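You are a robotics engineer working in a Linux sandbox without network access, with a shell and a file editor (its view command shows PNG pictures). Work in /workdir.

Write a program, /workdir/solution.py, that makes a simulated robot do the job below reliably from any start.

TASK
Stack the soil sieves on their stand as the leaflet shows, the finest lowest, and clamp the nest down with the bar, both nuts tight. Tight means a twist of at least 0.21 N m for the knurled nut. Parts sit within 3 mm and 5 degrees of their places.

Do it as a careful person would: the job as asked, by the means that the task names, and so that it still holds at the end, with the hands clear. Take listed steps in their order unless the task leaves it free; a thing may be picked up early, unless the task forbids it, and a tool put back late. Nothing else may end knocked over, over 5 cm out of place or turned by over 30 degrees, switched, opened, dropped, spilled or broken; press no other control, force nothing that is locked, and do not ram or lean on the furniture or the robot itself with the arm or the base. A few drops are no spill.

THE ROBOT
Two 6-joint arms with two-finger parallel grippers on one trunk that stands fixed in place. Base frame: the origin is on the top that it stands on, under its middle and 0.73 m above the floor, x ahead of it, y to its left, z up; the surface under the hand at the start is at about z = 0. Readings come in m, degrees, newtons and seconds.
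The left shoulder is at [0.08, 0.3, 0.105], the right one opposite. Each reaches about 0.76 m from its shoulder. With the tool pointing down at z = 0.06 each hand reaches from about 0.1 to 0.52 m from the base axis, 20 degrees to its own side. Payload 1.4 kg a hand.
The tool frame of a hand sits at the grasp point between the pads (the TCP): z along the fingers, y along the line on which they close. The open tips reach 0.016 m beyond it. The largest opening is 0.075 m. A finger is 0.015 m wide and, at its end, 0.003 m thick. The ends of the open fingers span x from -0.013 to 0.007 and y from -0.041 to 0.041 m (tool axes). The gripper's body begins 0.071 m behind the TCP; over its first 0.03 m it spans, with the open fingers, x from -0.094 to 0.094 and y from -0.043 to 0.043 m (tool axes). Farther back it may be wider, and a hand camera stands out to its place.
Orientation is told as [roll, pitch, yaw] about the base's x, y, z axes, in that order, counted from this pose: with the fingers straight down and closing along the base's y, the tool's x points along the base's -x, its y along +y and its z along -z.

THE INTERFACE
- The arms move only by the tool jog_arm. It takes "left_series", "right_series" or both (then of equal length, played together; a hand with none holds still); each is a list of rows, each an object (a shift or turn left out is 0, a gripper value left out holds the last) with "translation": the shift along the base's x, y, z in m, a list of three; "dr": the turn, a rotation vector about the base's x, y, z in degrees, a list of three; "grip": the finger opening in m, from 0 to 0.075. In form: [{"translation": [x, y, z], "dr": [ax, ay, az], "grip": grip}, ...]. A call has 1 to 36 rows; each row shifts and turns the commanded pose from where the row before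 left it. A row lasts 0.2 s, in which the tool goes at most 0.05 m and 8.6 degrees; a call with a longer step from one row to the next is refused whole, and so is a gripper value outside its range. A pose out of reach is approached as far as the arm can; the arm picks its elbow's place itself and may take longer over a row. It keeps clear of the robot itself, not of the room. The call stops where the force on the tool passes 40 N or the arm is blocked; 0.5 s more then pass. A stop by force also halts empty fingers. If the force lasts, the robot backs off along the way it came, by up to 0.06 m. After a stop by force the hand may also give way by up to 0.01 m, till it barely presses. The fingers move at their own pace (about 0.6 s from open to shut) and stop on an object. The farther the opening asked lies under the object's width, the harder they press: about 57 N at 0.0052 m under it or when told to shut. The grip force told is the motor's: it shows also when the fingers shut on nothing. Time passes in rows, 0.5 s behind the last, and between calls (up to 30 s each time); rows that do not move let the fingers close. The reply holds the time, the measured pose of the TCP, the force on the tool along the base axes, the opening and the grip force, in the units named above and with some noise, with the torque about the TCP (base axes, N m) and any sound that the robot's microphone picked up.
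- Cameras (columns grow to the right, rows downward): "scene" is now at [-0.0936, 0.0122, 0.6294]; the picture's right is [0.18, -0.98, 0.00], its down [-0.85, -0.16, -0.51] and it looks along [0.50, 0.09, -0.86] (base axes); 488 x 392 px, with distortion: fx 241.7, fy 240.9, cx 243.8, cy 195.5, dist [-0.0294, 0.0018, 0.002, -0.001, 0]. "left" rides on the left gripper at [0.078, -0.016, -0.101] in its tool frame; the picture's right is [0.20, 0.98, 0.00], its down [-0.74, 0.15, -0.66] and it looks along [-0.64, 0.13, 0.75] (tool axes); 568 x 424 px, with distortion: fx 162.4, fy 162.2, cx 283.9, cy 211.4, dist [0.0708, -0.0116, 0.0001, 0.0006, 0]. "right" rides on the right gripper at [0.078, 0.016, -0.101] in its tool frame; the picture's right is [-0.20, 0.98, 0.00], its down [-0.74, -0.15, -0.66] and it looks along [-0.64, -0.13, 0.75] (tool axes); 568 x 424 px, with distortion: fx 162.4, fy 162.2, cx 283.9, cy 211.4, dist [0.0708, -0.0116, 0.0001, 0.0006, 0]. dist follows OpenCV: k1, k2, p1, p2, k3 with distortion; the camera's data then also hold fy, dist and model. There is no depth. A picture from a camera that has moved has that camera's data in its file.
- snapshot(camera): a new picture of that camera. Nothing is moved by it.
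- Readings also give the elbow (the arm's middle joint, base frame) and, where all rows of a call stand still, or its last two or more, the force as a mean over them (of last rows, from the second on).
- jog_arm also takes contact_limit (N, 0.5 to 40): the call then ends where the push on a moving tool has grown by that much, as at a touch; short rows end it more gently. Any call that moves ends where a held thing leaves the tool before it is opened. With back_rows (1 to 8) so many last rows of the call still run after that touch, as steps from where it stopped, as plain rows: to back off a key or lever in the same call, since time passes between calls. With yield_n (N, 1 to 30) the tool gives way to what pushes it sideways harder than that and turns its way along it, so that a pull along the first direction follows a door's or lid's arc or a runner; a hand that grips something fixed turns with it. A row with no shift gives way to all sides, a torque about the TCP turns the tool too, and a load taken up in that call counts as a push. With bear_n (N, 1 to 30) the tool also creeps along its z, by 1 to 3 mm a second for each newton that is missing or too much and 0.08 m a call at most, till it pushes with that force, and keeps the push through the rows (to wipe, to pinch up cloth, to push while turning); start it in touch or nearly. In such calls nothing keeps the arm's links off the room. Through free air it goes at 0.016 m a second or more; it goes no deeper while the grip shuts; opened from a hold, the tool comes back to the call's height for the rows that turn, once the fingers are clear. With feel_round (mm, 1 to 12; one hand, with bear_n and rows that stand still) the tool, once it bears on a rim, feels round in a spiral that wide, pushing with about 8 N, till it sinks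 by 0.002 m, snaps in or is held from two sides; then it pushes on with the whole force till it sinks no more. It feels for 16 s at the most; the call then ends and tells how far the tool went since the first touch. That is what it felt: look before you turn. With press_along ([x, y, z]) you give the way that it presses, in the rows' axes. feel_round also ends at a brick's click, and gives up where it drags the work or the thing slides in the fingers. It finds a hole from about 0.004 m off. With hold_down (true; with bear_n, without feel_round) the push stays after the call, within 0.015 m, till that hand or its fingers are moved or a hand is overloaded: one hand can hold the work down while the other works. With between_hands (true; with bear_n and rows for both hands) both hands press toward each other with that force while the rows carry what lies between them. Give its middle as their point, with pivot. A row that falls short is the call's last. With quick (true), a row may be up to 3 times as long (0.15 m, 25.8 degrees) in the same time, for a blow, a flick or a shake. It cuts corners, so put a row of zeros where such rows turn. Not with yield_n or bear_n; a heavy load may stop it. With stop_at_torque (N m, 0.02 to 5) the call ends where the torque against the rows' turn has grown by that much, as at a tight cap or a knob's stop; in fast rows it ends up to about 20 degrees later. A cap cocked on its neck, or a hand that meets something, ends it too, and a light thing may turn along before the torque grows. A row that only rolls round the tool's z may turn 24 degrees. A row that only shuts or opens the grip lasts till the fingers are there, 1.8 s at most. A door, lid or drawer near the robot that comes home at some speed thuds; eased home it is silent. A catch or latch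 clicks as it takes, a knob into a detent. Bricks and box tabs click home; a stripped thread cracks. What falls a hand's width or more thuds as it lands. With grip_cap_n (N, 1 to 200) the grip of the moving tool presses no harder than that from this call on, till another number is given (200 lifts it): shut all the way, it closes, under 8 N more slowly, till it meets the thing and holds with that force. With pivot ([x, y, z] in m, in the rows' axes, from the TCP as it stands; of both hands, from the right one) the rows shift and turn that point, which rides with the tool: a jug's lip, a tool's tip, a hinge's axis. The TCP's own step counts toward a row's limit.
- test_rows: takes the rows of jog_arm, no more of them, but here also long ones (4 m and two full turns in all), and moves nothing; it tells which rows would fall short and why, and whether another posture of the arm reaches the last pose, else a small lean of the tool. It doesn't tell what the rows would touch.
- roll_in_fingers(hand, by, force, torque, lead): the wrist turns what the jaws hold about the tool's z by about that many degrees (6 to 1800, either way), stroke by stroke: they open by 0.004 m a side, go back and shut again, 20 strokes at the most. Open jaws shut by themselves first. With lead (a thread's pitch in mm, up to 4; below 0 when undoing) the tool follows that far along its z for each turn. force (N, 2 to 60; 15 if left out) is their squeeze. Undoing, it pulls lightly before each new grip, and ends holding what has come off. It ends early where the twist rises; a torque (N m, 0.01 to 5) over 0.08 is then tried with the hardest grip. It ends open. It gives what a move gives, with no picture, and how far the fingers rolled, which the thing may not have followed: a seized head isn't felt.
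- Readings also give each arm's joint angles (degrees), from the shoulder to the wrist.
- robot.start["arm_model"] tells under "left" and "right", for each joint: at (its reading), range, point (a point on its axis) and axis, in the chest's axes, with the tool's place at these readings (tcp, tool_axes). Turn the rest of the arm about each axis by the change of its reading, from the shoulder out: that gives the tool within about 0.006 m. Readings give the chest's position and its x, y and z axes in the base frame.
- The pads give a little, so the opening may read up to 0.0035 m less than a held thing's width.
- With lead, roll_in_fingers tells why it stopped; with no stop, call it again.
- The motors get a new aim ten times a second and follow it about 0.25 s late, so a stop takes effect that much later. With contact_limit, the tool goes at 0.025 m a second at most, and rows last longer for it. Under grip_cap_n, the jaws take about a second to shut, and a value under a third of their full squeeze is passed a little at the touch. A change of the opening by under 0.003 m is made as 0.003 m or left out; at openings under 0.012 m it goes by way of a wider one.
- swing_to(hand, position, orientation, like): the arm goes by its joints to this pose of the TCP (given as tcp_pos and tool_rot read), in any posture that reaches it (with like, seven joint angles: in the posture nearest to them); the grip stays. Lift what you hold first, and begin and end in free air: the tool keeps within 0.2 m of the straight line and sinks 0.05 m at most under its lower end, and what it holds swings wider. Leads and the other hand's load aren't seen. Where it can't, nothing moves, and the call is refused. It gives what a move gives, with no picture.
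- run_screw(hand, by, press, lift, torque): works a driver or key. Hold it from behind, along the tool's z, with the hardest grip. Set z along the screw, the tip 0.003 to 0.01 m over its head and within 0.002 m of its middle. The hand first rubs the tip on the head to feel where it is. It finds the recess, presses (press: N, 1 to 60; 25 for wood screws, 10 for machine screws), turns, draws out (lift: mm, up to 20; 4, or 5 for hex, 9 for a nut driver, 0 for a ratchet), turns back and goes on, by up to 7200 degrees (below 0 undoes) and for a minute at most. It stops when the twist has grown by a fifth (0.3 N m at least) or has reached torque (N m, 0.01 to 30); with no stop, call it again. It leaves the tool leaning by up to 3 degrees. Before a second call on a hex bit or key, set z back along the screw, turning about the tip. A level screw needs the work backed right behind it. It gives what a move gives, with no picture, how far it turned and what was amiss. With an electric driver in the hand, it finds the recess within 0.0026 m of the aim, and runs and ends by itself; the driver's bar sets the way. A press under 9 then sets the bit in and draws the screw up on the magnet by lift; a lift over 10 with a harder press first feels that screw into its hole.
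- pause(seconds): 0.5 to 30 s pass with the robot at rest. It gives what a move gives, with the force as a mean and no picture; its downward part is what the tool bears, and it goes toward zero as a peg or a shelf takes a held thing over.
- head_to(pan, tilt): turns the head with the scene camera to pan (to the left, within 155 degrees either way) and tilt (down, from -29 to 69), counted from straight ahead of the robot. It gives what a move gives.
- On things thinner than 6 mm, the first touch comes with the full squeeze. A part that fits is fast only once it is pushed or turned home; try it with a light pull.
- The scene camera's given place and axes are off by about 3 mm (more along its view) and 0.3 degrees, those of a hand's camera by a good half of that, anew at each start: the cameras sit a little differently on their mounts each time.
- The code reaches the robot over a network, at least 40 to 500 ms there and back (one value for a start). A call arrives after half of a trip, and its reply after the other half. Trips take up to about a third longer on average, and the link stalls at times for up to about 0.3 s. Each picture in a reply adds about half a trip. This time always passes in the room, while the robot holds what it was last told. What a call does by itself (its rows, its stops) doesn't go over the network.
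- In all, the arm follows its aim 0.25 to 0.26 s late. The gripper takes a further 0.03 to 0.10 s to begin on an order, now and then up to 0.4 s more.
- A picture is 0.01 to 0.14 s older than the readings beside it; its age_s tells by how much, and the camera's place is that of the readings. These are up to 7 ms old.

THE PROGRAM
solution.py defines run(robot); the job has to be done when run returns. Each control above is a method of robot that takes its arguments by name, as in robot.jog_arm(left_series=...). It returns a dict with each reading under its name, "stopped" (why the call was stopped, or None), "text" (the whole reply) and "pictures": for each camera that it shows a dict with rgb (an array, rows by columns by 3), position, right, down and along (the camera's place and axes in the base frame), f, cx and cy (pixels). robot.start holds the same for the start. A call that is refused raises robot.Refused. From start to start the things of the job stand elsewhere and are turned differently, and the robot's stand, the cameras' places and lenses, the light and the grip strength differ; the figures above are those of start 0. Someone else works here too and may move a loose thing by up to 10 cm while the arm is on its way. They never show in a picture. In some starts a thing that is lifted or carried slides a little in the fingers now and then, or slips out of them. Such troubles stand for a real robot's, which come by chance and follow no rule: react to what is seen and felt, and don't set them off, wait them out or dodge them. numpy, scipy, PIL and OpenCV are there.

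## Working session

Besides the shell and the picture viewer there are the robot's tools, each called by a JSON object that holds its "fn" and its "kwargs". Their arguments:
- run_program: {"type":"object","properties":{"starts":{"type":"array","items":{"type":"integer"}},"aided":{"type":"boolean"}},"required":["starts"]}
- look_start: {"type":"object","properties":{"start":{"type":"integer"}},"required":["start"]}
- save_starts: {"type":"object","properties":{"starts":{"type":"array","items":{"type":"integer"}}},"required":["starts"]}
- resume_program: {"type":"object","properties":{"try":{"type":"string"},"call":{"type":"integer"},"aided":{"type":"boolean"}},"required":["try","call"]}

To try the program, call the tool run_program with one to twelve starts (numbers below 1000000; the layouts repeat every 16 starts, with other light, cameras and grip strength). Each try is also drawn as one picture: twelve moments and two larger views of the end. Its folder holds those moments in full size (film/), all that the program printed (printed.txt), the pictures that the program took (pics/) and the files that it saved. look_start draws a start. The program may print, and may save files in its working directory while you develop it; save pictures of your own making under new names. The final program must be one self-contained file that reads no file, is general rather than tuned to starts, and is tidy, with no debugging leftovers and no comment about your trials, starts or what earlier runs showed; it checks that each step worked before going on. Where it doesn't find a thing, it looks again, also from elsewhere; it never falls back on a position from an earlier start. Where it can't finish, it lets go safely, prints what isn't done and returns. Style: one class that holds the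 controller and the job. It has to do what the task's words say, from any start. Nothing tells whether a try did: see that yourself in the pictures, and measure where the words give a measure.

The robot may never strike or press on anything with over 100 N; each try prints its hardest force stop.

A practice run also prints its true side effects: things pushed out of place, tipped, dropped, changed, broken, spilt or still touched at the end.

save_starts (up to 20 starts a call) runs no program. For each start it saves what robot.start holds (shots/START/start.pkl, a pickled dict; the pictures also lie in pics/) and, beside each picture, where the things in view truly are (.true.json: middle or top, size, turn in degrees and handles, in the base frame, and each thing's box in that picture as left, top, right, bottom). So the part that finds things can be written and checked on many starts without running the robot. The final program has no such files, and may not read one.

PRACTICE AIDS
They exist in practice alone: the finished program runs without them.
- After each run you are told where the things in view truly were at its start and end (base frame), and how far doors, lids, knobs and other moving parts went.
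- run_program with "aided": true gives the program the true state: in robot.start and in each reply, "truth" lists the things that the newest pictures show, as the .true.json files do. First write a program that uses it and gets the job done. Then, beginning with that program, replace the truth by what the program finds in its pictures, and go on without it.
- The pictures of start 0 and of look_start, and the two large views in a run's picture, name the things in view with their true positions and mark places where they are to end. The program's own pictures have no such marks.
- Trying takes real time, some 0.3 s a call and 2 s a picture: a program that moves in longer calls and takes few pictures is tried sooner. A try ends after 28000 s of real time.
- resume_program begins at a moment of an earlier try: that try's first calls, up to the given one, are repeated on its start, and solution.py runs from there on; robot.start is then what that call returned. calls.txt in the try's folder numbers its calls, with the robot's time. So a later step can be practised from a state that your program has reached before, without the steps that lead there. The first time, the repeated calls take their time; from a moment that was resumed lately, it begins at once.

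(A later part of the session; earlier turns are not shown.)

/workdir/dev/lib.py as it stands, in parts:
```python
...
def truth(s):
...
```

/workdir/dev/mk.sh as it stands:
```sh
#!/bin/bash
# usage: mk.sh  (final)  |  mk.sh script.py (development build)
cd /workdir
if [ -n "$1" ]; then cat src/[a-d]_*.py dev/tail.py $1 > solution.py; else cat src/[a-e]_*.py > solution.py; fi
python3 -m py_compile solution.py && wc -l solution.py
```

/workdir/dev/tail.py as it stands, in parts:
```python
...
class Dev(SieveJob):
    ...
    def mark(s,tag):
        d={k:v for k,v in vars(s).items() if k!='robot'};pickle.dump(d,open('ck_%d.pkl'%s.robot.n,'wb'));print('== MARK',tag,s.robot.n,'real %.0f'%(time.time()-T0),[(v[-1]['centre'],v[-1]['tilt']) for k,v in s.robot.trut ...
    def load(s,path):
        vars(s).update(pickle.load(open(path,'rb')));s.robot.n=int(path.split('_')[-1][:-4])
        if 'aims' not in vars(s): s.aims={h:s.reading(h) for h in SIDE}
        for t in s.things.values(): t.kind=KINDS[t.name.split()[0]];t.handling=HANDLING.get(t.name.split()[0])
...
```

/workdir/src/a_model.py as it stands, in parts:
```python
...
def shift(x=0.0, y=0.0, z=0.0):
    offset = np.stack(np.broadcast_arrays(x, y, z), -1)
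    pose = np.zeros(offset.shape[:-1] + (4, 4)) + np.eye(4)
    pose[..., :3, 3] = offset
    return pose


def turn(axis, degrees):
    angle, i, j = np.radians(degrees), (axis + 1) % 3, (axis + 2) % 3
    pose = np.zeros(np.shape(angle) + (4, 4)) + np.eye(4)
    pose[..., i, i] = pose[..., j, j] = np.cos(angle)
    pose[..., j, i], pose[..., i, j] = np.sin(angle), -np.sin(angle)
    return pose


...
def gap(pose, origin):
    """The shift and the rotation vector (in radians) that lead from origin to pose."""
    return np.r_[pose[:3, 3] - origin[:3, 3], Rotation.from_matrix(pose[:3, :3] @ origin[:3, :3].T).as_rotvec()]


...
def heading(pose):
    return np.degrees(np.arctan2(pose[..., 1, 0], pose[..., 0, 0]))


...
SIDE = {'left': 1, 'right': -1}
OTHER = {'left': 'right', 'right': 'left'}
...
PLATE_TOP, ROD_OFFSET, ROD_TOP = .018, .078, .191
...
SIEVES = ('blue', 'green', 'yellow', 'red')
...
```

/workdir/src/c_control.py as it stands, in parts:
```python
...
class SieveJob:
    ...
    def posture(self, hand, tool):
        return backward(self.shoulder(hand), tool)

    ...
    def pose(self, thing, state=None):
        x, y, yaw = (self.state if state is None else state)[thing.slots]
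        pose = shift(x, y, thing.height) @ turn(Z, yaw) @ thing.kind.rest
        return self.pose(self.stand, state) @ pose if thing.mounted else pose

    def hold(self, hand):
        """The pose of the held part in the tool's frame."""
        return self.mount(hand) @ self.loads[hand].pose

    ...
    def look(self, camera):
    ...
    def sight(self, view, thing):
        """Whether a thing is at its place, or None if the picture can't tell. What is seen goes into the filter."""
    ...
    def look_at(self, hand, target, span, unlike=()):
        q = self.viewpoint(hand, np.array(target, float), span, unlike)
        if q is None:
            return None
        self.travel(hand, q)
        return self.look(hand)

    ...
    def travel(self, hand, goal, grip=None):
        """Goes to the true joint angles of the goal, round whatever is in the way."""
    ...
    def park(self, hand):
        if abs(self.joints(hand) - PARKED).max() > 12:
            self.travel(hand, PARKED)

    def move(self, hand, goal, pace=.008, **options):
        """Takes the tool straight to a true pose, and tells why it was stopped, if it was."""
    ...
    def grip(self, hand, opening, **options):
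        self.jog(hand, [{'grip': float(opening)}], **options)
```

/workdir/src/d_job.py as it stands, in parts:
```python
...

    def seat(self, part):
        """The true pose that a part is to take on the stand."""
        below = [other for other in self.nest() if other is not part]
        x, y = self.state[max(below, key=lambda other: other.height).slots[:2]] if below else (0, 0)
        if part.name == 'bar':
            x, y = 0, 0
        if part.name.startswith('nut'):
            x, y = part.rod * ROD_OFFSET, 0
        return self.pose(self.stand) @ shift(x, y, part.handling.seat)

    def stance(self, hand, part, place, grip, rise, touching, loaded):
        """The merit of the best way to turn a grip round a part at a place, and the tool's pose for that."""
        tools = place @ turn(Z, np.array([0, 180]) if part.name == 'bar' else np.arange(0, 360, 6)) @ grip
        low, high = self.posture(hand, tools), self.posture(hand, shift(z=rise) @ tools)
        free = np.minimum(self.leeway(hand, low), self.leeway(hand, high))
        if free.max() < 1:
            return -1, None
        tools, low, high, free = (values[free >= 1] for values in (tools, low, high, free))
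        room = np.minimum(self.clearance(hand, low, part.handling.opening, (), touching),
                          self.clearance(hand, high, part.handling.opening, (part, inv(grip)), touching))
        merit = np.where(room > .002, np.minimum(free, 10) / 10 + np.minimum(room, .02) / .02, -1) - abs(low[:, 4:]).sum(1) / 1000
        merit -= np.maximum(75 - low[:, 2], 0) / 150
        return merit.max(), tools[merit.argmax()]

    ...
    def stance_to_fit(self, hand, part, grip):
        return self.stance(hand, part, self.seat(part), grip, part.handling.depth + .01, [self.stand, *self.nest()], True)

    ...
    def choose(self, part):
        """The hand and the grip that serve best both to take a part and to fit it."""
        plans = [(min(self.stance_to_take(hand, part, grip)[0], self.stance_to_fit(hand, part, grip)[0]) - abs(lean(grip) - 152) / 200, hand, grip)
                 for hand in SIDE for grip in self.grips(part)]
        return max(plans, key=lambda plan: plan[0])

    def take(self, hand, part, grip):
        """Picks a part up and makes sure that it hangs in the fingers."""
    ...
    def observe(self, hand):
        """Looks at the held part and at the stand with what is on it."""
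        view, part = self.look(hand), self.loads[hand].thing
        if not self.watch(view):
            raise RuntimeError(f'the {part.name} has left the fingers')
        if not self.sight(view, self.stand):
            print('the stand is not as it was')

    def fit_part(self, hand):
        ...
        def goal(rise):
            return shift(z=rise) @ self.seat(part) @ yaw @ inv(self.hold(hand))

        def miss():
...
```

```bash
cd /workdir; cat runs/020_start6/out.txt | cut -c1-190 | grep -v route | head -135
```

```text
  #104 jog_ r 18 t188.7 [0.2871, -0.3087, 0.4697] F [-0.2, -0.2, -2.1] T [0.0, -0.02, 0.0] w 0.026 0.0   
CHOOSE yellow 1.96 left tilt 28 [-0.005  -0.0488  0.031 ] 1.2s
  #105 jog_ l 15 t193.8 [0.3516, 0.1354, 0.0719] F [-0.6, 0.2, 1.1] T [0.0, 0.02, -0.04] w 0.0258 0.0   
  #106 jog_ l 2 t194.8 [0.3516, 0.1363, 0.0695] F [-0.2, 0.1, 1.5] T [0.01, 0.06, 0.0] w 0.0258 0.2   
  @107 l sight yellow True sc 0.74 ev 237 su 1.8 d [ 1.  -0.4  0.9  0.2  0.1  0. ] [0.3895 0.1574 0.    ]
  #108 jog_ l 3 t196.3 [0.3515, 0.135, 0.0555] F [0.7, -0.3, 1.5] T [0.03, 0.05, -0.05] w 0.0258 0.0   
  @109 l sight yellow True sc 0.71 ev 240 su 2.6 d [-0.6 -0.2  1.4  0.2 -0.  -0. ] [0.3895 0.1574 0.    ]
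  #110 jog_ l 11 t199.4 [0.3518, 0.1346, 0.0278] F [-0.5, 0.6, 2.2] T [0.04, 0.09, -0.02] w 0.0258 0.0   {'contact_limit': 20}
  @111 l sight yellow True sc 0.65 ev 233 su 0.6 d [-0.4 -0.  -0.1  0.3  0.  -0.1] [0.3895 0.1573 0.    ]
  #112 jog_ l 1 t200.7 [0.3522, 0.1351, 0.0269] F [-1.4, -0.4, 0.1] T [0.02, -0.01, 0.0] w 0.003 54.0   
  #113 jog_ l 5 t202.4 [0.3517, 0.1361, 0.0544] F [-0.8, -0.7, -2.6] T [0.0, 0.0, -0.01] w 0.003 54.1   
  @114 l watch yellow True sc 0.70 ev 216 su 1.9 d [ 0.3  1.5 -1.2 -0.3  0.6  0.7] [ 9.3 48.5 27.7] lean 0.6
  #115 jog_ l 18 t207.6 [0.3512, -0.041, 0.1439] F [-1.0, 0.9, -1.0] T [-0.04, 0.01, 0.07] w 0.003 54.1   
  @116 l watch yellow True sc 0.78 ev 205 su 0.4 d [-0.  -0.1 -0.1  0.1 -0.  -0. ] [ 9.3 48.5 27.7] lean 0.4
  @116 l sight stand True sc 0.66 ev 414 su 0.9 d [ 0.9 -0.5  0.1  0.1  0.  -0.2] [ 0.3881 -0.0195 89.9851]
  #117 jog_ l 5 t209.8 [0.3522, -0.0401, 0.1364] F [-0.2, -1.7, 1.2] T [0.04, 0.05, 0.07] w 0.003 53.3   
  @118 l watch yellow True sc 0.79 ev 205 su 0.4 d [-0.  -0.  -0.2  0.1 -0.  -0. ] [ 9.3 48.5 27.7] lean 0.4
  @118 l sight stand True sc 0.66 ev 402 su 0.9 d [ 0.7  0.2  0.1 -0.1 -0.  -0.2] [ 0.3881 -0.0195 89.9907]
   miss [-0.996   0.8756 10.3355  0.4607  0.0086  0.3069]
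  #119 jog_ l 2 t211.3 [0.353, -0.04, 0.1359] F [2.3, -4.5, 1.4] T [0.06, 0.01, 0.0] w 0.003 53.6   
  @120 l watch yellow True sc 0.77 ev 205 su 0.4 d [-0.  -0.  -0.2  0.   0.   0. ] [ 9.4 48.5 27.7] lean 0.1
  @120 l sight stand True sc 0.66 ev 417 su 1.0 d [ 0.5  0.7  0.  -0.1 -0.1 -0.1] [ 0.3881 -0.0195 89.9931]
   miss [-0.454   0.5588  9.2907  0.0526  0.1471  0.1009]
  #121 jog_ l 6 t213.8 [0.3536, -0.0406, 0.129] F [0.2, -0.6, -0.5] T [0.01, 0.01, 0.04] w 0.003 53.9   
  @122 l watch yellow True sc 0.82 ev 196 su 0.3 d [-0.  -0.  -0.1  0.  -0.   0. ] [ 9.4 48.5 27.7] lean 0.1
  @122 l sight stand True sc 0.68 ev 465 su 0.5 d [-0.1 -0.4  0.   0.  -0.  -0.2] [ 0.3881 -0.0195 89.995 ]
   miss [ 0.4326 -0.0958  2.6951 -0.0517 -0.1058  0.0364]
  #123 jog_ l 2 t215.4 [0.3538, -0.0398, 0.1267] F [2.6, -5.1, 1.9] T [0.1, -0.05, 0.04] w 0.003 53.8   
  @124 l watch yellow True sc 0.83 ev 196 su 0.2 d [-0.   0.1 -0.2  0.1  0.   0. ] [ 9.4 48.5 27.7] lean 0.1
  @124 l sight stand True sc 0.68 ev 418 su 0.9 d [ 0.   0.3 -0.1  0.1 -0.1 -0.3] [ 0.3881 -0.0195 89.9957]
   miss [ 0.5342  0.7784  0.2814  0.0593 -0.0769  0.0377]
  #125 jog_ l 1 t217.4 [0.3534, -0.0401, 0.1264] F [0.1, 0.0, 0.9] T [0.0, -0.03, 0.01] w 0.026 0.0   
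  #126 jog_ l 5 t219.0 [0.3562, -0.0416, 0.1543] F [-2.4, 3.9, -2.9] T [-0.01, -0.02, 0.03] w 0.026 0.0   
  @127 l sight stand True sc 0.67 ev 659 su 0.2 d [ 0.  -0.4 -0.   0.  -0.1  0. ] [ 0.3881 -0.0195 89.9933]
  @127 l sight yellow True sc 0.77 ev 248 su 0.0 d [ 0.2 -0.1 -0.1 -0.  -0.   0. ] [ 0.0015 -0.0009  0.    ]
== MARK yellow 127 real 43 [([0.39, -0.018, 0.096], 0), ([0.391, -0.016, 0.115], 0)]
  #128 jog_ l 17 t223.9 [0.2841, 0.3045, 0.4512] F [-0.3, 0.5, 1.8] T [0.07, 0.08, -0.01] w 0.026 0.1   
CHOOSE red 1.99 right tilt 28 [-0.005   0.0488  0.031 ] 1.3s
  #129 jog_ r 14 t228.8 [0.2427, -0.1523, 0.0793] F [-0.4, -0.1, -0.7] T [0.02, -0.02, -0.04] w 0.026 0.0   
  @130 r sight red True sc 0.79 ev 245 su 1.4 d [-1.5 -0.2 -0.1  0.  -0.1 -0.2] [ 0.2718 -0.2011  0.    ]
  #131 jog_ r 3 t230.4 [0.244, -0.1548, 0.0674] F [-0.9, 0.5, 1.4] T [-0.03, -0.01, -0.03] w 0.026 0.1   
  @132 r sight red True sc 0.81 ev 247 su 0.3 d [-0.3 -0.4  0.2  0.1 -0.  -0.1] [ 0.2718 -0.2011  0.    ]
  #133 jog_ r 11 t233.5 [0.2437, -0.1555, 0.0385] F [-0.8, 0.2, 1.8] T [-0.05, 0.03, -0.02] w 0.026 0.0   {'contact_limit': 20}
  @134 r sight red True sc 0.79 ev 239 su 0.1 d [-0.1 -0.  -0.   0.  -0.1 -0.1] [ 0.2718 -0.2011  0.    ]
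  #135 jog_ r 2 t234.8 [0.243, -0.1538, 0.0383] F [-0.9, -1.9, 0.0] T [-0.02, 0.02, 0.02] w 0.026 0.0   
  #136 jog_ r 1 t235.8 [0.2427, -0.1534, 0.0384] F [0.2, 0.0, -0.1] T [0.04, 0.02, 0.02] w 0.003 53.9   
  #137 jog_ r 5 t237.4 [0.2424, -0.1531, 0.0671] F [1.2, -0.4, -2.5] T [0.02, -0.04, 0.03] w 0.003 54.2   
  @138 r watch red True sc 0.86 ev 220 su 2.3 d [-0.3  0.9 -1.6 -0.5 -1.1 -0.8] [ 10.  -49.3  27.5] lean 1.4
  #139 jog_ r 14 t241.7 [0.3519, 0.0226, 0.1854] F [-3.3, -3.9, -2.8] T [-0.02, 0.0, -0.02] w 0.003 53.9   
  @140 r watch red True sc 0.79 ev 211 su 0.1 d [ 0.  0. -0. -0.  0. -0.] [ 10.  -49.3  27.5] lean 0.2
  @140 r sight stand True sc 0.67 ev 422 su 1.4 d [ 0.1 -0.3  0.5  0.1 -0.2  0.4] [ 0.3881 -0.0195 89.9842]
  #141 jog_ r 6 t244.1 [0.3518, 0.0229, 0.1759] F [1.4, 2.6, 0.8] T [-0.04, 0.07, -0.02] w 0.003 54.0   
  @142 r watch red True sc 0.78 ev 211 su 0.1 d [ 0.   0.  -0.  -0.1  0.   0. ] [ 10.1 -49.3  27.6] lean 0.6
  @142 r sight stand True sc 0.66 ev 425 su 1.1 d [ 0.5  0.2  0.6  0.  -0.   0.3] [ 0.3881 -0.0195 89.9791]
   miss [-0.7265 -1.5165  9.593  -0.6352  0.1053  0.0199]
  #143 jog_ r 3 t245.9 [0.3527, 0.0239, 0.1765] F [1.8, 2.3, 1.0] T [-0.03, 0.01, 0.0] w 0.003 53.9   
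  @144 r watch red True sc 0.79 ev 212 su 0.1 d [ 0.   0.  -0.  -0.1  0.   0. ] [ 10.1 -49.3  27.6] lean 0.2
  @144 r sight stand True sc 0.65 ev 452 su 0.5 d [-0.2 -0.3  0.2  0.  -0.1  0.2] [ 0.3881 -0.0195 89.9719]
   miss [ 0.1936 -0.1884 10.0866 -0.2202 -0.0421  0.0492]
  #145 jog_ r 6 t248.3 [0.3526, 0.0246, 0.1671] F [3.0, 2.5, 1.5] T [-0.05, 0.01, 0.0] w 0.003 54.2   
  @146 r watch red True sc 0.76 ev 202 su 0.0 d [ 0.   0.1 -0.1 -0.   0.   0. ] [ 10.1 -49.3  27.7] lean 0.2
  @146 r sight stand True sc 0.67 ev 444 su 0.6 d [ 0.4 -0.1 -0.1  0.  -0.2  0.2] [ 0.3881 -0.0195 89.9714]
   miss [ 0.3055  0.318   0.7199 -0.1596 -0.1403  0.0768]
  #147 jog_ r 1 t250.0 [0.3536, 0.0249, 0.168] F [3.7, 5.0, 1.8] T [-0.09, 0.0, -0.03] w 0.026 0.0   
  #148 jog_ r 5 t251.6 [0.355, 0.0257, 0.1966] F [-3.2, -2.6, -2.6] T [0.02, -0.06, 0.0] w 0.026 0.0   
  @149 r sight stand True sc 0.68 ev 670 su 0.8 d [-0.2  0.   0.1 -0.1 -0.3 -0.2] [ 0.3881 -0.0195 89.9705]
  @149 r sight red True sc 0.77 ev 250 su 0.4 d [ 0.6 -0.3  0.1 -0.  -0.1 -0.2] [ 0.0022 -0.0007  0.    ]
== MARK red 149 real 78 [([0.39, -0.018, 0.096], 0), ([0.39, -0.015, 0.143], 0)]
  #150 jog_ r 15 t256.1 [0.2911, -0.308, 0.4653] F [-0.2, 0.1, -0.7] T [-0.01, 0.05, -0.03] w 0.026 0.0   
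CHOOSE lid 1.96 right tilt 36 [-0.005   0.      0.0295] 0.6s
  #151 jog_ r 24 t262.5 [0.2436, 0.2256, 0.0903] F [-2.0, -4.5, -1.5] T [0.01, -0.01, -0.05] w 0.0439 0.1   
  #152 jog_ r 2 t263.5 [0.2432, 0.2264, 0.0895] F [-0.5, -2.7, 0.7] T [-0.04, 0.02, -0.03] w 0.0439 0.1   
  @153 r sight lid True sc 0.86 ev 158 su 1.4 d [ 1.1 -0.7  0.5 -0.2  0.1 -0. ] [0.2483 0.2122 0.    ]
  #154 jog_ r 3 t265.0 [0.2427, 0.2277, 0.0755] F [0.3, 1.6, 2.5] T [-0.07, 0.02, -0.04] w 0.0439 0.1   
  @155 r sight lid True sc 0.83 ev 174 su 0.9 d [ 0.7 -0.1  0.1 -0.2  0.  -0.1] [0.2482 0.2122 0.    ]
  #156 jog_ r 10 t267.9 [0.2421, 0.2282, 0.0501] F [-0.7, -0.4, 1.5] T [-0.03, 0.0, -0.04] w 0.0439 0.0   {'contact_limit': 20}
  @157 r sight lid True sc 0.73 ev 190 su 0.6 d [ 0.3  0.   0.4 -0.3  0.  -0. ] [0.2482 0.2122 0.    ]
  #158 jog_ r 1 t269.2 [0.242, 0.2286, 0.0502] F [-1.8, -5.4, 0.5] T [-0.01, 0.04, -0.09] w 0.0207 54.4   
  #159 jog_ r 5 t270.8 [0.2437, 0.2273, 0.0764] F [0.7, 0.9, -2.1] T [0.05, -0.06, -0.06] w 0.0207 54.4   
  @160 r watch lid True sc 0.64 ev 170 su 0.6 d [-0.9  0.1 -0.  -0.3 -0.1 -0.3] [14.  -0.5 28. ] lean 0.4
  #161 jog_ r 16 t275.4 [0.3846, -0.0095, 0.2141] F [-0.6, 0.6, 1.2] T [-0.07, 0.06, -0.02] w 0.0207 54.0   
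  @162 r watch lid True sc 0.75 ev 148 su 0.1 d [ 0.   0.1  0.2 -0.1  0.   0. ] [14.  -0.5 28. ] lean 0.3
  @162 r sight stand True sc 0.55 ev 343 su 0.7 d [-0.7  0.7  0.6 -0.2  0.  -0. ] [ 0.3883 -0.0196 89.9822]
  #163 jog_ r 5 t277.6 [0.3864, -0.0105, 0.2073] F [3.1, 3.6, 2.1] T [-0.07, 0.05, -0.05] w 0.0207 53.9   
  @164 r watch lid True sc 0.77 ev 150 su 0.1 d [ 0.   0.1  0.2 -0.2  0.   0. ] [14.1 -0.4 28. ] lean 0.4
  @164 r sight stand True sc 0.54 ev 364 su 0.8 d [-0.5  0.7 -0.1 -0.2 -0.   0. ] [ 0.3883 -0.0196 89.9741]
   miss [-2.0897 -0.6963 10.1399 -0.3186  0.3504  0.1712]
  #165 jog_ r 3 t279.5 [0.3877, -0.0101, 0.2073] F [3.0, 2.9, 1.0] T [-0.03, 0.03, -0.01] w 0.0207 54.0   
  @166 r watch lid True sc 0.77 ev 151 su 0.1 d [ 0.   0.1  0.2 -0.1  0.  -0. ] [14.1 -0.4 28. ] lean 0.1
  @166 r sight stand True sc 0.55 ev 382 su 0.4 d [-0.3  0.4 -0.2 -0.1  0.  -0.1] [ 0.3883 -0.0196 89.9698]
   miss [-0.5183 -0.0044  9.9751 -0.0236 -0.0525  0.1179]
  #167 jog_ r 6 t282.0 [0.3886, -0.0099, 0.1977] F [-0.1, 1.4, -0.1] T [-0.05, 0.04, -0.02] w 0.0207 53.6   
  @168 r watch lid True sc 0.80 ev 140 su 0.1 d [ 0.   0.1  0.4 -0.1  0.   0. ] [14.1 -0.4 28. ] lean 0.2
  @168 r sight stand True sc 0.55 ev 373 su 0.4 d [-0.4  0.2 -0.  -0.1  0.1 -0.1] [ 0.3883 -0.0196 89.9659]
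   miss [ 0.4416  0.1646  0.3585  0.0626 -0.1131  0.0076]
  #169 jog_ r 1 t283.6 [0.3881, -0.0094, 0.1977] F [1.1, 2.6, 0.8] T [-0.03, -0.01, 0.01] w 0.0437 0.1   
  #170 jog_ r 5 t285.3 [0.3895, -0.0071, 0.2281] F [-2.5, -2.4, -3.2] T [0.05, -0.04, 0.02] w 0.0437 0.1   
  #171 jog_ r 2 t286.3 [0.3888, -0.0088, 0.2261] F [-2.9, -2.1, -3.0] T [0.06, -0.02, 0.0] w 0.0437 0.0   
  @172 r sight stand True sc 0.63 ev 424 su 2.9 d [ 1.2 -1.  -0.2  0.  -0.2 -0. ] [ 0.3883 -0.0196 89.9735]
  @172 r sight lid True sc 0.81 ev 139 su 1.0 d [ 1.  -0.8  0.  -0.   0.   0. ] [ 0.0029 -0.0003  0.    ]
== MARK lid 172 real 112 [([0.39, -0.018, 0.096], 0), ([0.391, -0.015, 0.17], 0)]
  #173 jog_ r 14 t290.8 [0.291, -0.3094, 0.4658] F [-0.8, 0.0, 1.8] T [-0.05, 0.05, 0.02] w 0.0437 0.0   
  @174 s sight stand True sc 0.78 ev 293 su 0.2 d [-0.2  0.2  0.6 -0.1 -0.  -0. ] [ 0.3884 -0.0196 89.976 ]
== MARK bar 174 real 116 [([0.39, -0.018, 0.096], 0), ([0.47, 0.364, 0.008], 0)]
left [ 0.3  0.4  0.2 -1.  -1.6 -0.6] [0.  0.2 0.1 0.3 0.5 0. ] [-1.1  0.4  1.5] base [ -5.7   0.3   1.    1.4 -18.8   1.4] sd [0.5 0.3 0.6 0.3 0.1 0.2] [0.7 0.6 1. ]
right [-0.7  0.3 -0.1  3.1  3.8 -1.6] [0.  0.3 0.2 0.4 0.5 0. ] [-1.7  0.9  1. ] base [ 11.5  -7.7  -1.4  -8.6 -11.8  -3.3] sd [0.5 0.3 0.5 0.2 0.1 0.2] [0.7 0.6 1. ]
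leaflet True [ 0.5256 -0.0525  0.    ] -0.2 [0.0041 0.0042 1.2376]
stand True [ 0.3884 -0.0196  0.    ] 90.0 [0.0016 0.0016 0.2371]
packet True [ 0.6322 -0.5109  0.    ] 1.3 [0.0057 0.0057 5.0237]
lid True [ 0.3887 -0.0166  0.153 ] 90.0 [0.0004 0.0005 0.    ]
blue True [ 0.3893 -0.0187  0.041 ] 90.0 [0.0004 0.0004 0.    ]
green True [ 0.3887 -0.0191  0.069 ] 90.0 [0.0004 0.0004 0.    ]
yellow True [ 0.3892 -0.0181  0.097 ] 90.0 [0.0004 0.0005 0.    ]
red True [ 0.3892 -0.0173  0.125 ] 90.0 [0.0004 0.0005 0.    ]
pan True [ 0.3889 -0.0186  0.018 ] 90.0 [0.0004 0.0004 0.    ]
nut 1 True [ 0.4972 -0.3522  0.    ] 0.0 [0.0021 0.002  0.    ]
nut 2 True [ 0.4324 -0.3625  0.    ] 0.0 [0.0027 0.0024 0.    ]
bar True [0.4675 0.3617 0.    ] 87.5 [0.0028 0.0023 0.9605]
```

```bash
cd /workdir; python3 - <<'E'
s=open('src/d_job.py').read()
a=s.index("    def seat(self, part):");b=s.index("    def stance(self")
s=s[:a]+'''    def seat(self, part):
        """The true pose that a part is to take on the stand."""
        return self.pose(self.stand) @ shift(getattr(part, 'rod', 0) * ROD_OFFSET, 0, part.handling.seat)

'''+s[b:]
s=s.replace('''            return shift(z=rise) @ self.seat(part) @ yaw @ inv(self.hold(hand))
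''','''            return shift(z=rise) @ self.seat(part) @ yaw @ inv(self.hold(hand))
''')
open('src/d_job.py','w').write(s)
E
cat > dev/s1.py <<'E'
def script(j,p):
    j.load('/workdir/runs/019_start6/ck_103.pkl')
    for n in (*SIEVES[2:],'lid','bar'):
        t=j.things[n]
        for k in range(3):
            try:
                for h in SIDE: j.park(h)
                if n=='bar': j.mark('lid')
                m,h,g=j.choose(t);j.take(h,t,g);break
            except RuntimeError as e: print('ERR',e)
        if n!='bar': j.fit_part(h);j.mark(n)
    j.mark('bar')
    merit, tool = j.stance_to_fit(h, t, inv(j.hold(h)));print(merit)
    yaw = turn(Z, heading(inv(j.seat(t)) @ tool @ j.hold(h)))
    goal=lambda rise: shift(z=rise) @ j.seat(t) @ yaw @ inv(j.hold(h))
    j.travel(h,j.posture(h,goal(t.handling.depth+.012)));j.observe(h);j.move(h,goal(t.handling.depth+.005));j.observe(h);j.mark('bar')
    j.look('scene')
    o=OTHER[h];seen=[]
    for k in range(2):
        v=j.look_at(o,j.pose(j.stand)[:3,3]+(0,0,.19),.2,seen)
        if v: seen.append(v.q);j.sight(v,j.stand)
E
dev/mk.sh dev/s1.py
```

```text
1134 solution.py
```

{"fn": "resume_program", "kwargs": {"try": "019_start6", "call": 103, "aided": true}}

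```text
start 6: the program ran to its end; ended at 318 s after 85 calls; force stops 0; side effects: sn bar is still touched; picture: runs/021_start6/film.png
truly, at the start (base frame, m): sieve stand middle [0.39, -0.018, 0.096], turned 90.0 degrees; sieve pan middle [0.437, -0.53, 0.015], turned -44.0 degrees; blue sieve middle [0.219, 0.348, 0.018], turned -92.0 degrees; green sieve middle [0.228, -0.372, 0.018], turned 120.0 degrees; yellow sieve middle [0.391, 0.159, 0.018], turned -87.0 degrees; red sieve middle [0.273, -0.199, 0.018], turned -73.0 degrees; sieve lid middle [0.251, 0.214, 0.017], turned -168.0 degrees; clamp bar middle [0.47, 0.364, 0.008], turned 87.0 degrees; knurled nut middle [0.499, -0.35, 0.01], turned -76.0 degrees; knurled nut middle [0.434, -0.36, 0.01], turned 94.0 degrees; sieve leaflet middle [0.624, -0.056, 0.133], turned -90.0 degrees; soil bag packet middle [0.64, -0.5, 0.025], turned -86.0 degrees
truly, at the end (base frame, m): sieve stand middle [0.39, -0.018, 0.096], turned 90.0 degrees; sieve pan middle [0.39, -0.017, 0.033], turned 53.0 degrees; blue sieve middle [0.391, -0.017, 0.059], turned 155.0 degrees; green sieve middle [0.39, -0.017, 0.087], turned -129.0 degrees; yellow sieve middle [0.391, -0.017, 0.115], turned -86.0 degrees; red sieve middle [0.391, -0.016, 0.143], turned -63.0 degrees; sieve lid middle [0.39, -0.017, 0.17], turned 162.0 degrees; clamp bar middle [0.391, -0.015, 0.2], turned -90.0 degrees; knurled nut middle [0.499, -0.35, 0.01], turned -76.0 degrees; knurled nut middle [0.434, -0.36, 0.01], turned 94.0 degrees; sieve leaflet middle [0.624, -0.056, 0.133], turned -90.0 degrees
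real 157 s, 188 calls
```

```bash
cd /workdir; grep -n "MARK" runs/021_start6/out.txt; sed -n '/CHOOSE bar/,$p' runs/021_start6/out.txt | cut -c1-190 | head -32; OMP_NUM_THREADS=1 python3 dev/show.py 21 181 183 186 188 -f -s760
```

```text
31:== MARK yellow 123 real 36 [([0.39, -0.018, 0.096], 0), ([0.391, -0.017, 0.115], 0)]
65:== MARK red 144 real 71 [([0.39, -0.018, 0.096], 0), ([0.39, -0.017, 0.143], 0)]
112:== MARK lid 172 real 125 [([0.39, -0.018, 0.096], 0), ([0.39, -0.017, 0.17], 0)]
115:== MARK lid 173 real 128 [([0.39, -0.018, 0.096], 0), ([0.39, -0.017, 0.17], 0)]
128:== MARK bar 183 real 140 [([0.39, -0.018, 0.096], 0), ([0.471, 0.363, 0.034], 1)]
137:== MARK bar 187 real 156 [([0.39, -0.018, 0.096], 0), ([0.391, -0.015, 0.2], 1)]
CHOOSE bar 1.32 left tilt 44 [-0.005   0.      0.0185] 0.1s
  route left 2 0.1s room 0.029
  #174 jog_ l 17 t295.1 [0.4706, 0.3595, 0.0593] F [0.1, -0.1, 1.6] T [-0.06, 0.0, -0.02] w 0.06 0.0   
  @175 l sight bar True sc 0.86 ev 131 su 0.6 d [-0.1 -0.1 -1.7  0.2 -0.2  0.1] [ 0.4674  0.3609 87.3554]
  #176 jog_ l 3 t296.5 [0.4707, 0.3577, 0.046] F [-0.1, 1.4, 1.1] T [-0.08, 0.06, -0.01] w 0.06 0.1   
  @177 l sight bar True sc 0.77 ev 158 su 0.6 d [-0.2 -0.3  0.6  0.2  0.   0.1] [ 0.4676  0.3611 87.3464]
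  #178 jog_ l 11 t299.6 [0.4731, 0.3581, 0.0202] F [-0.7, -0.6, 0.4] T [-0.03, 0.02, 0.0] w 0.06 0.1   {'contact_limit': 20}
  @179 l sight bar True sc 0.63 ev 195 su 0.5 d [ 0.1 -0.   0.4  0.2  0.1 -0.1] [ 0.4676  0.3612 87.3477]
  #180 jog_ l 2 t301.0 [0.4724, 0.3582, 0.0188] F [1.1, -0.3, 0.4] T [-0.04, -0.02, 0.0] w 0.06 0.2   
  #181 jog_ l 1 t302.5 [0.472, 0.3584, 0.0184] F [-4.6, 0.8, 0.1] T [0.13, -0.02, 0.05] w 0.0377 54.5   
  #182 jog_ l 5 t304.1 [0.4722, 0.3574, 0.0442] F [2.0, -0.4, -5.7] T [0.04, 0.01, -0.02] w 0.0377 54.3   
  @183 l watch bar True sc 0.76 ev 161 su 4.4 d [-1.1  1.6  0.5  0.2  0.2  0.2] [ 7.8  0.1 16.1] lean 0.6
== MARK bar 183 real 140 [([0.39, -0.018, 0.096], 0), ([0.471, 0.363, 0.034], 1)]
1.4022194747270156
  route left 6 2.7s room 0.012
  #184 jog_ l 36 t315.2 [0.3924, -0.0069, 0.2172] F [-0.8, 1.5, -2.1] T [0.01, 0.07, -0.01] w 0.0377 54.2   
  @185 l watch bar True sc 0.78 ev 191 su 0.2 d [-0.  -0.1  0.3 -0.1 -0.  -0. ] [ 7.8  0.1 16.1] lean 1.1
  @185 l sight stand True sc 0.70 ev 169 su 3.3 d [-0.9 -0.2  1.8 -0.2  0.4 -0.3] [ 0.3883 -0.0196 90.0207]
  #186 jog_ l 3 t317.0 [0.3928, -0.0098, 0.2076] F [-2.9, 1.6, -5.7] T [0.01, -0.04, -0.01] w 0.0377 54.0   
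  @187 l watch bar True sc 0.77 ev 190 su 0.2 d [-0.1 -0.1  0.3 -0.1 -0.   0. ] [ 7.7 -0.  15.7] lean 0.8
  @187 l sight stand True sc 0.70 ev 180 su 1.7 d [ 0.7  0.3  0.4 -0.2  0.4 -0.1] [ 0.3883 -0.0196 90.0363]
== MARK bar 187 real 156 [([0.39, -0.018, 0.096], 0), ([0.391, -0.015, 0.2], 1)]
left [ 0.3  0.4  0.  -0.9 -1.4 -0.7] [0.  0.2 0.1 0.3 0.3 0. ] [-1.   0.3  1. ] base [ -6.1   0.1  -0.1   1.  -17.    1.5] sd [0.5 0.3 0.5 0.2 0.1 0.2] [0.6 0.6 0.9]
right [-0.7  0.3 -0.1  3.1  3.8 -1.6] [0.  0.3 0.2 0.4 0.5 0. ] [-1.6  0.8  0.9] base [ 11.6  -7.8  -1.8  -8.8 -12.5  -3.2] sd [0.5 0.3 0.5 0.2 0.1 0.2] [0.7 0.6 1. ]
leaflet True [ 0.5256 -0.0525  0.    ] -0.2 [0.0041 0.0042 1.2373]
stand True [ 0.3883 -0.0196  0.    ] 90.0 [0.0017 0.0016 0.2354]
packet True [ 0.6322 -0.5109  0.    ] 1.3 [0.0057 0.0057 5.0237]
lid True [ 0.3882 -0.0185  0.153 ] 90.0 [0.0004 0.0005 0.    ]
blue True [ 0.3893 -0.0187  0.041 ] 90.0 [0.0004 0.0004 0.    ]
green True [ 0.3887 -0.0191  0.069 ] 90.0 [0.0004 0.0004 0.    ]
yellow True [ 0.389  -0.0188  0.097 ] 90.0 [0.0004 0.0005 0.    ]
red True [ 0.3883 -0.019   0.125 ] 90.0 [0.0004 0.0005 0.    ]Traceback (most recent call last):
  File "/workdir/dev/show.py", line 7, in <module>
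    v=runview(D,n);Fs=[F for F in D.fits if F['n']==n and F.get('px') is not None and 'name' in F]
  File "<string>", line 45, in runview
IndexError: list index out of range
```

View /workdir/dev/sheet.png

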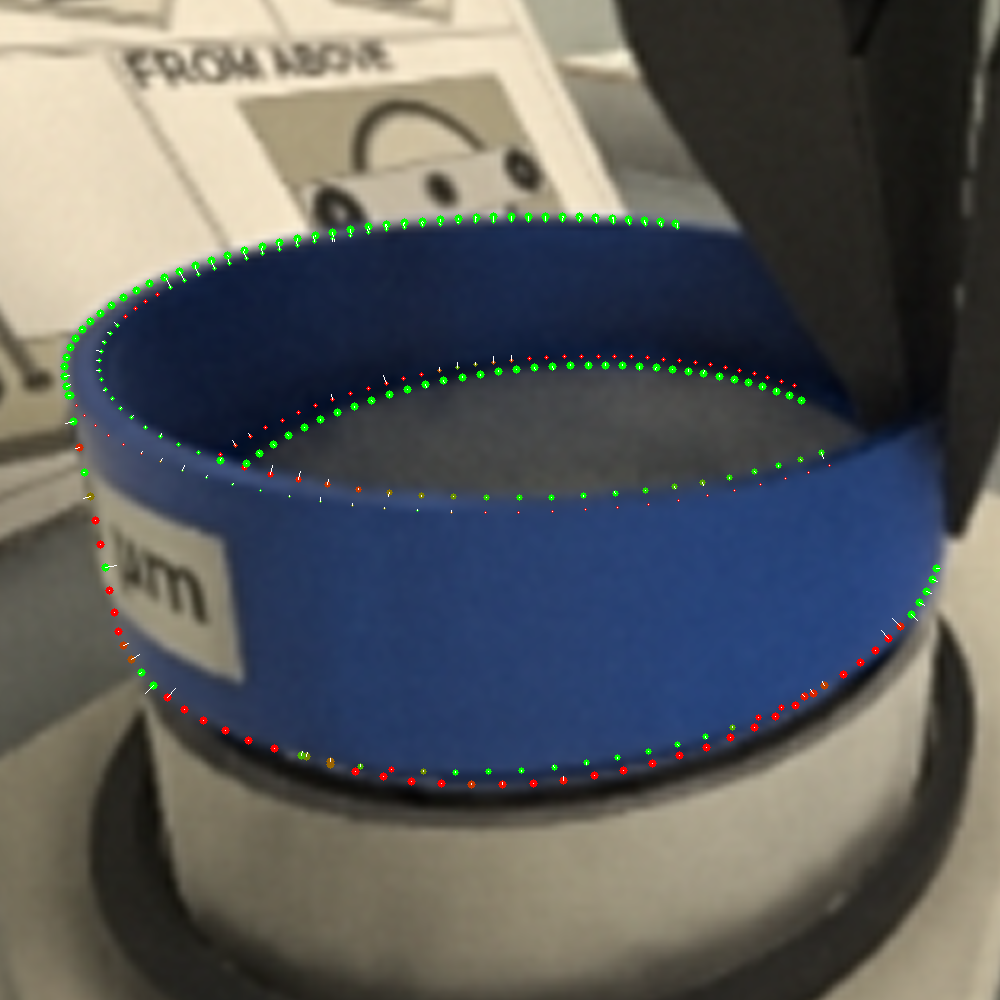

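```bash
cd /workdir; sed -n 66,112p runs/021_start6/out.txt | cut -c1-170 | grep -v "watch\|route"; OMP_NUM_THREADS=1 python3 dev/show.py 21 183 185 187 188 -f -s760
```

```text
  #145 jog_ r 15 t251.7 [0.291, -0.3093, 0.4645] F [-0.1, 0.2, 2.0] T [-0.05, 0.06, 0.02] w 0.026 0.1   
CHOOSE lid 1.96 right tilt 36 [-0.005   0.      0.0295] 0.6s
  #146 jog_ r 24 t258.1 [0.2435, 0.2255, 0.0912] F [0.0, 0.6, 1.4] T [-0.05, 0.03, -0.04] w 0.0439 0.1   
  #147 jog_ r 2 t259.1 [0.2435, 0.2264, 0.0896] F [-2.4, -4.8, -0.9] T [0.01, -0.01, -0.03] w 0.0439 0.0   
  @148 r sight lid True sc 0.85 ev 158 su 0.9 d [ 0.6 -0.4  0.5 -0.3  0.1  0. ] [0.2483 0.2122 0.    ]
  #149 jog_ r 3 t260.6 [0.2427, 0.2282, 0.0764] F [1.0, -0.3, 1.1] T [-0.07, 0.01, -0.03] w 0.0439 0.0   
  @150 r sight lid True sc 0.85 ev 170 su 1.7 d [ 1.1 -0.4  0.1 -0.2  0.  -0. ] [0.2483 0.2122 0.    ]
  #151 jog_ r 11 t263.7 [0.2422, 0.229, 0.049] F [1.4, 0.7, 1.6] T [-0.06, 0.01, -0.04] w 0.0439 0.1   {'contact_limit': 20}
  @152 r sight lid True sc 0.73 ev 191 su 0.6 d [ 0.1  0.2  0.1 -0.3  0.  -0. ] [0.2483 0.2122 0.    ]
  #153 jog_ r 1 t265.1 [0.2421, 0.2291, 0.0489] F [-0.7, -3.5, 0.1] T [0.02, 0.02, -0.01] w 0.0207 54.3   
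  #154 jog_ r 5 t266.7 [0.2425, 0.2289, 0.0736] F [1.5, 2.2, -2.5] T [0.02, -0.06, -0.01] w 0.0207 53.7   
  #156 jog_ r 16 t271.4 [0.3852, -0.012, 0.213] F [-0.4, 0.7, 1.0] T [-0.01, 0.02, -0.08] w 0.0207 54.0   
  @157 r sight stand True sc 0.55 ev 322 su 0.6 d [-0.8 -0.1  0.5 -0.  -0.1  0. ] [ 0.3883 -0.0196 89.9924]
  #158 jog_ r 5 t273.6 [0.3866, -0.0123, 0.207] F [-0.6, 1.0, 1.0] T [-0.09, 0.03, -0.05] w 0.0207 53.9   
  @159 r sight stand True sc 0.54 ev 338 su 0.7 d [-0.7 -0.2  0.3  0.1 -0.1  0.1] [ 0.3883 -0.0196 89.985 ]
   miss [-1.2586 -0.4991 12.2816 -0.0495  0.1978  0.3726]
  #160 jog_ r 2 t275.3 [0.3867, -0.0111, 0.206] F [0.4, 0.8, 1.2] T [-0.06, 0.06, 0.02] w 0.0207 53.7   
  @161 r sight stand True sc 0.55 ev 339 su 0.4 d [ 0.3 -0.2 -0.   0.1 -0.2  0.1] [ 0.3883 -0.0196 89.9867]
   miss [-0.9801  0.5861 11.2837 -0.0628  0.0396  0.3368]
  #162 jog_ r 7 t278.0 [0.3892, -0.0101, 0.1954] F [2.4, 2.9, 4.1] T [-0.1, -0.02, -0.03] w 0.0207 53.7   
  @163 r sight stand True sc 0.48 ev 350 su 0.3 d [-0.3  0.  -0.1  0.1 -0.   0.1] [ 0.3883 -0.0196 89.9823]
   miss [ 1.6889  1.7044  0.6216  0.2232 -0.2626  0.2595]
  #164 jog_ r 3 t279.9 [0.3884, -0.0108, 0.1955] F [2.8, 2.6, 2.1] T [-0.1, 0.0, -0.02] w 0.0207 53.6   
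  @165 r sight stand True sc 0.48 ev 351 su 0.1 d [-0.1  0.1  0.1  0.  -0.   0.1] [ 0.3883 -0.0196 89.9815]
   miss [ 0.8149  0.9428  0.7045  0.0834 -0.2482  0.2122]
  #166 jog_ r 2 t281.5 [0.3879, -0.0108, 0.1957] F [0.8, 1.3, -0.1] T [0.03, -0.01, 0.06] w 0.0207 54.1   
  @167 r sight stand True sc 0.48 ev 360 su 0.5 d [ 0.  -0.3 -0.   0.2 -0.1  0.2] [ 0.3883 -0.0196 89.9822]
   miss [ 0.3344  0.9564  1.0025  0.1185 -0.2318 -0.0204]
  #168 jog_ r 2 t283.2 [0.3879, -0.0109, 0.1957] F [0.7, 0.8, 0.3] T [0.03, -0.04, 0.07] w 0.0207 53.6   
  @169 r sight stand True sc 0.48 ev 356 su 0.4 d [ 0.  -0.1  0.   0.2 -0.1  0.2] [ 0.3884 -0.0196 89.9828]
   miss [ 0.2722  0.8172  1.0564  0.0477 -0.1799 -0.0119]
  #170 jog_ r 1 t284.8 [0.388, -0.0117, 0.1952] F [2.0, 1.3, 1.9] T [-0.02, 0.03, -0.03] w 0.0437 0.0   
  #171 jog_ r 5 t286.4 [0.3884, -0.011, 0.2243] F [-2.4, -2.9, -2.9] T [0.06, -0.02, 0.03] w 0.0437 0.1   
  @172 r sight stand True sc 0.60 ev 425 su 0.4 d [ 0.2 -0.3 -0.2  0.1  0.2 -0.1] [ 0.3884 -0.0196 89.9844]
  @172 r sight lid True sc 0.81 ev 162 su 0.1 d [ 0.5 -0.1 -0.2 -0.  -0.  -0.1] [0.0011 0.0001 0.    ]
== MARK lid 172 real 125 [([0.39, -0.018, 0.096], 0), ([0.39, -0.017, 0.17], 0)]
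```

View /workdir/dev/sheet.png

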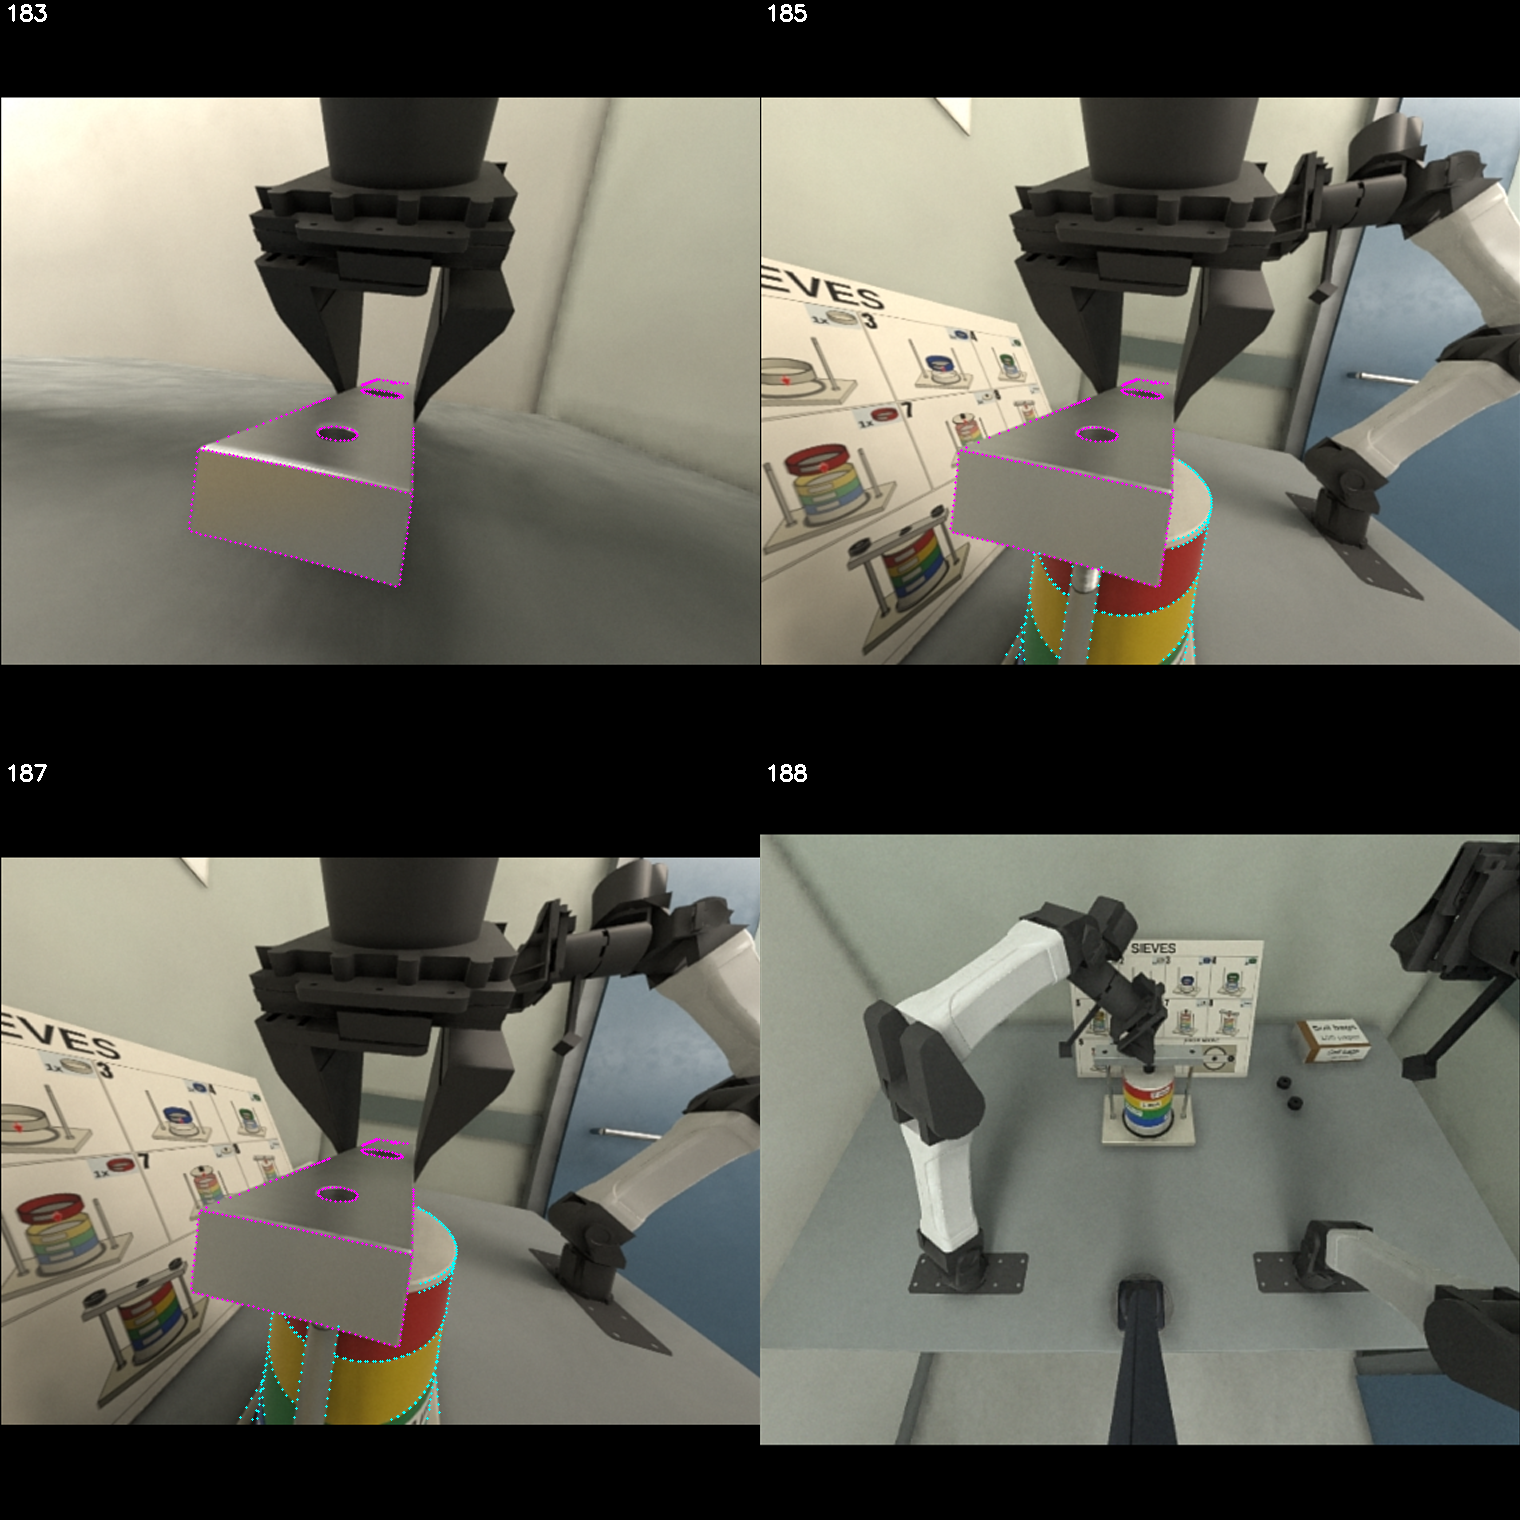

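```bash
cd /workdir; cat > dev/s1.py <<'E'
def script(j,p):
    j.load('/workdir/runs/021_start6/ck_187.pkl');h='left';t=j.things['bar']
    yaw = turn(Z, 180*round(heading(inv(j.seat(t)) @ j.tool(h) @ j.hold(h))/180))
    goal=lambda rise: shift(z=rise) @ j.seat(t) @ yaw @ inv(j.hold(h))
    miss=lambda: gap(j.tool(h) @ j.hold(h), j.seat(t) @ yaw)
    def say(): b=p.truth['clamp bar'][-1];print('   miss', (miss() * ([1e3] * 3 + [57.3] * 3)).round(2),b['centre'],b['yaw'],b['tilt'])
    d=t.handling.depth
    j.observe(h);say()
    for k in range(6):
        j.move(h,goal(d+.004),.002);j.observe(h);say()
        if norm(miss()[:2])+.078*abs(miss()[5])<.0007: break
    j.move(h,goal(d-.004),.001);j.observe(h);say();j.mark('bar')
    if miss()[2]<d-.002:
        j.move(h,goal(.001),.002,contact_limit=20);j.observe(h);say()
        j.grip(h,.06);j.move(h,shift(z=.03)@j.tool(h));j.mark('bar')
E
dev/mk.sh dev/s1.py
```

```text
1128 solution.py
```

{"fn": "resume_program", "kwargs": {"try": "021_start6", "call": 187, "aided": true}}

```text
start 6: the program ran to its end; ended at 334 s after 13 calls; force stops 0; side effects: none; picture: runs/022_start6/film.png
truly, at the start (base frame, m): sieve stand middle [0.39, -0.018, 0.096], turned 90.0 degrees; sieve pan middle [0.437, -0.53, 0.015], turned -44.0 degrees; blue sieve middle [0.219, 0.348, 0.018], turned -92.0 degrees; green sieve middle [0.228, -0.372, 0.018], turned 120.0 degrees; yellow sieve middle [0.391, 0.159, 0.018], turned -87.0 degrees; red sieve middle [0.273, -0.199, 0.018], turned -73.0 degrees; sieve lid middle [0.251, 0.214, 0.017], turned -168.0 degrees; clamp bar middle [0.47, 0.364, 0.008], turned 87.0 degrees; knurled nut middle [0.499, -0.35, 0.01], turned -76.0 degrees; knurled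 nut middle [0.434, -0.36, 0.01], turned 94.0 degrees; sieve leaflet middle [0.624, -0.056, 0.133], turned -90.0 degrees; soil bag packet middle [0.64, -0.5, 0.025], turned -86.0 degrees
truly, at the end (base frame, m): sieve stand middle [0.39, -0.018, 0.096], turned 90.0 degrees; sieve pan middle [0.39, -0.017, 0.033], turned 53.0 degrees; blue sieve middle [0.391, -0.017, 0.059], turned 155.0 degrees; green sieve middle [0.39, -0.017, 0.087], turned -129.0 degrees; yellow sieve middle [0.391, -0.017, 0.115], turned -86.0 degrees; red sieve middle [0.391, -0.016, 0.143], turned -63.0 degrees; sieve lid middle [0.392, -0.017, 0.169], turned 162.0 degrees; clamp bar middle [0.391, -0.017, 0.172], turned -90.0 degrees; knurled nut middle [0.499, -0.35, 0.01], turned -76.0 degrees; knurled nut middle [0.434, -0.36, 0.01], turned 94.0 degrees; sieve leaflet middle [0.624, -0.056, 0.133], turned -90.0 degrees
real 34 s, 200 calls
```

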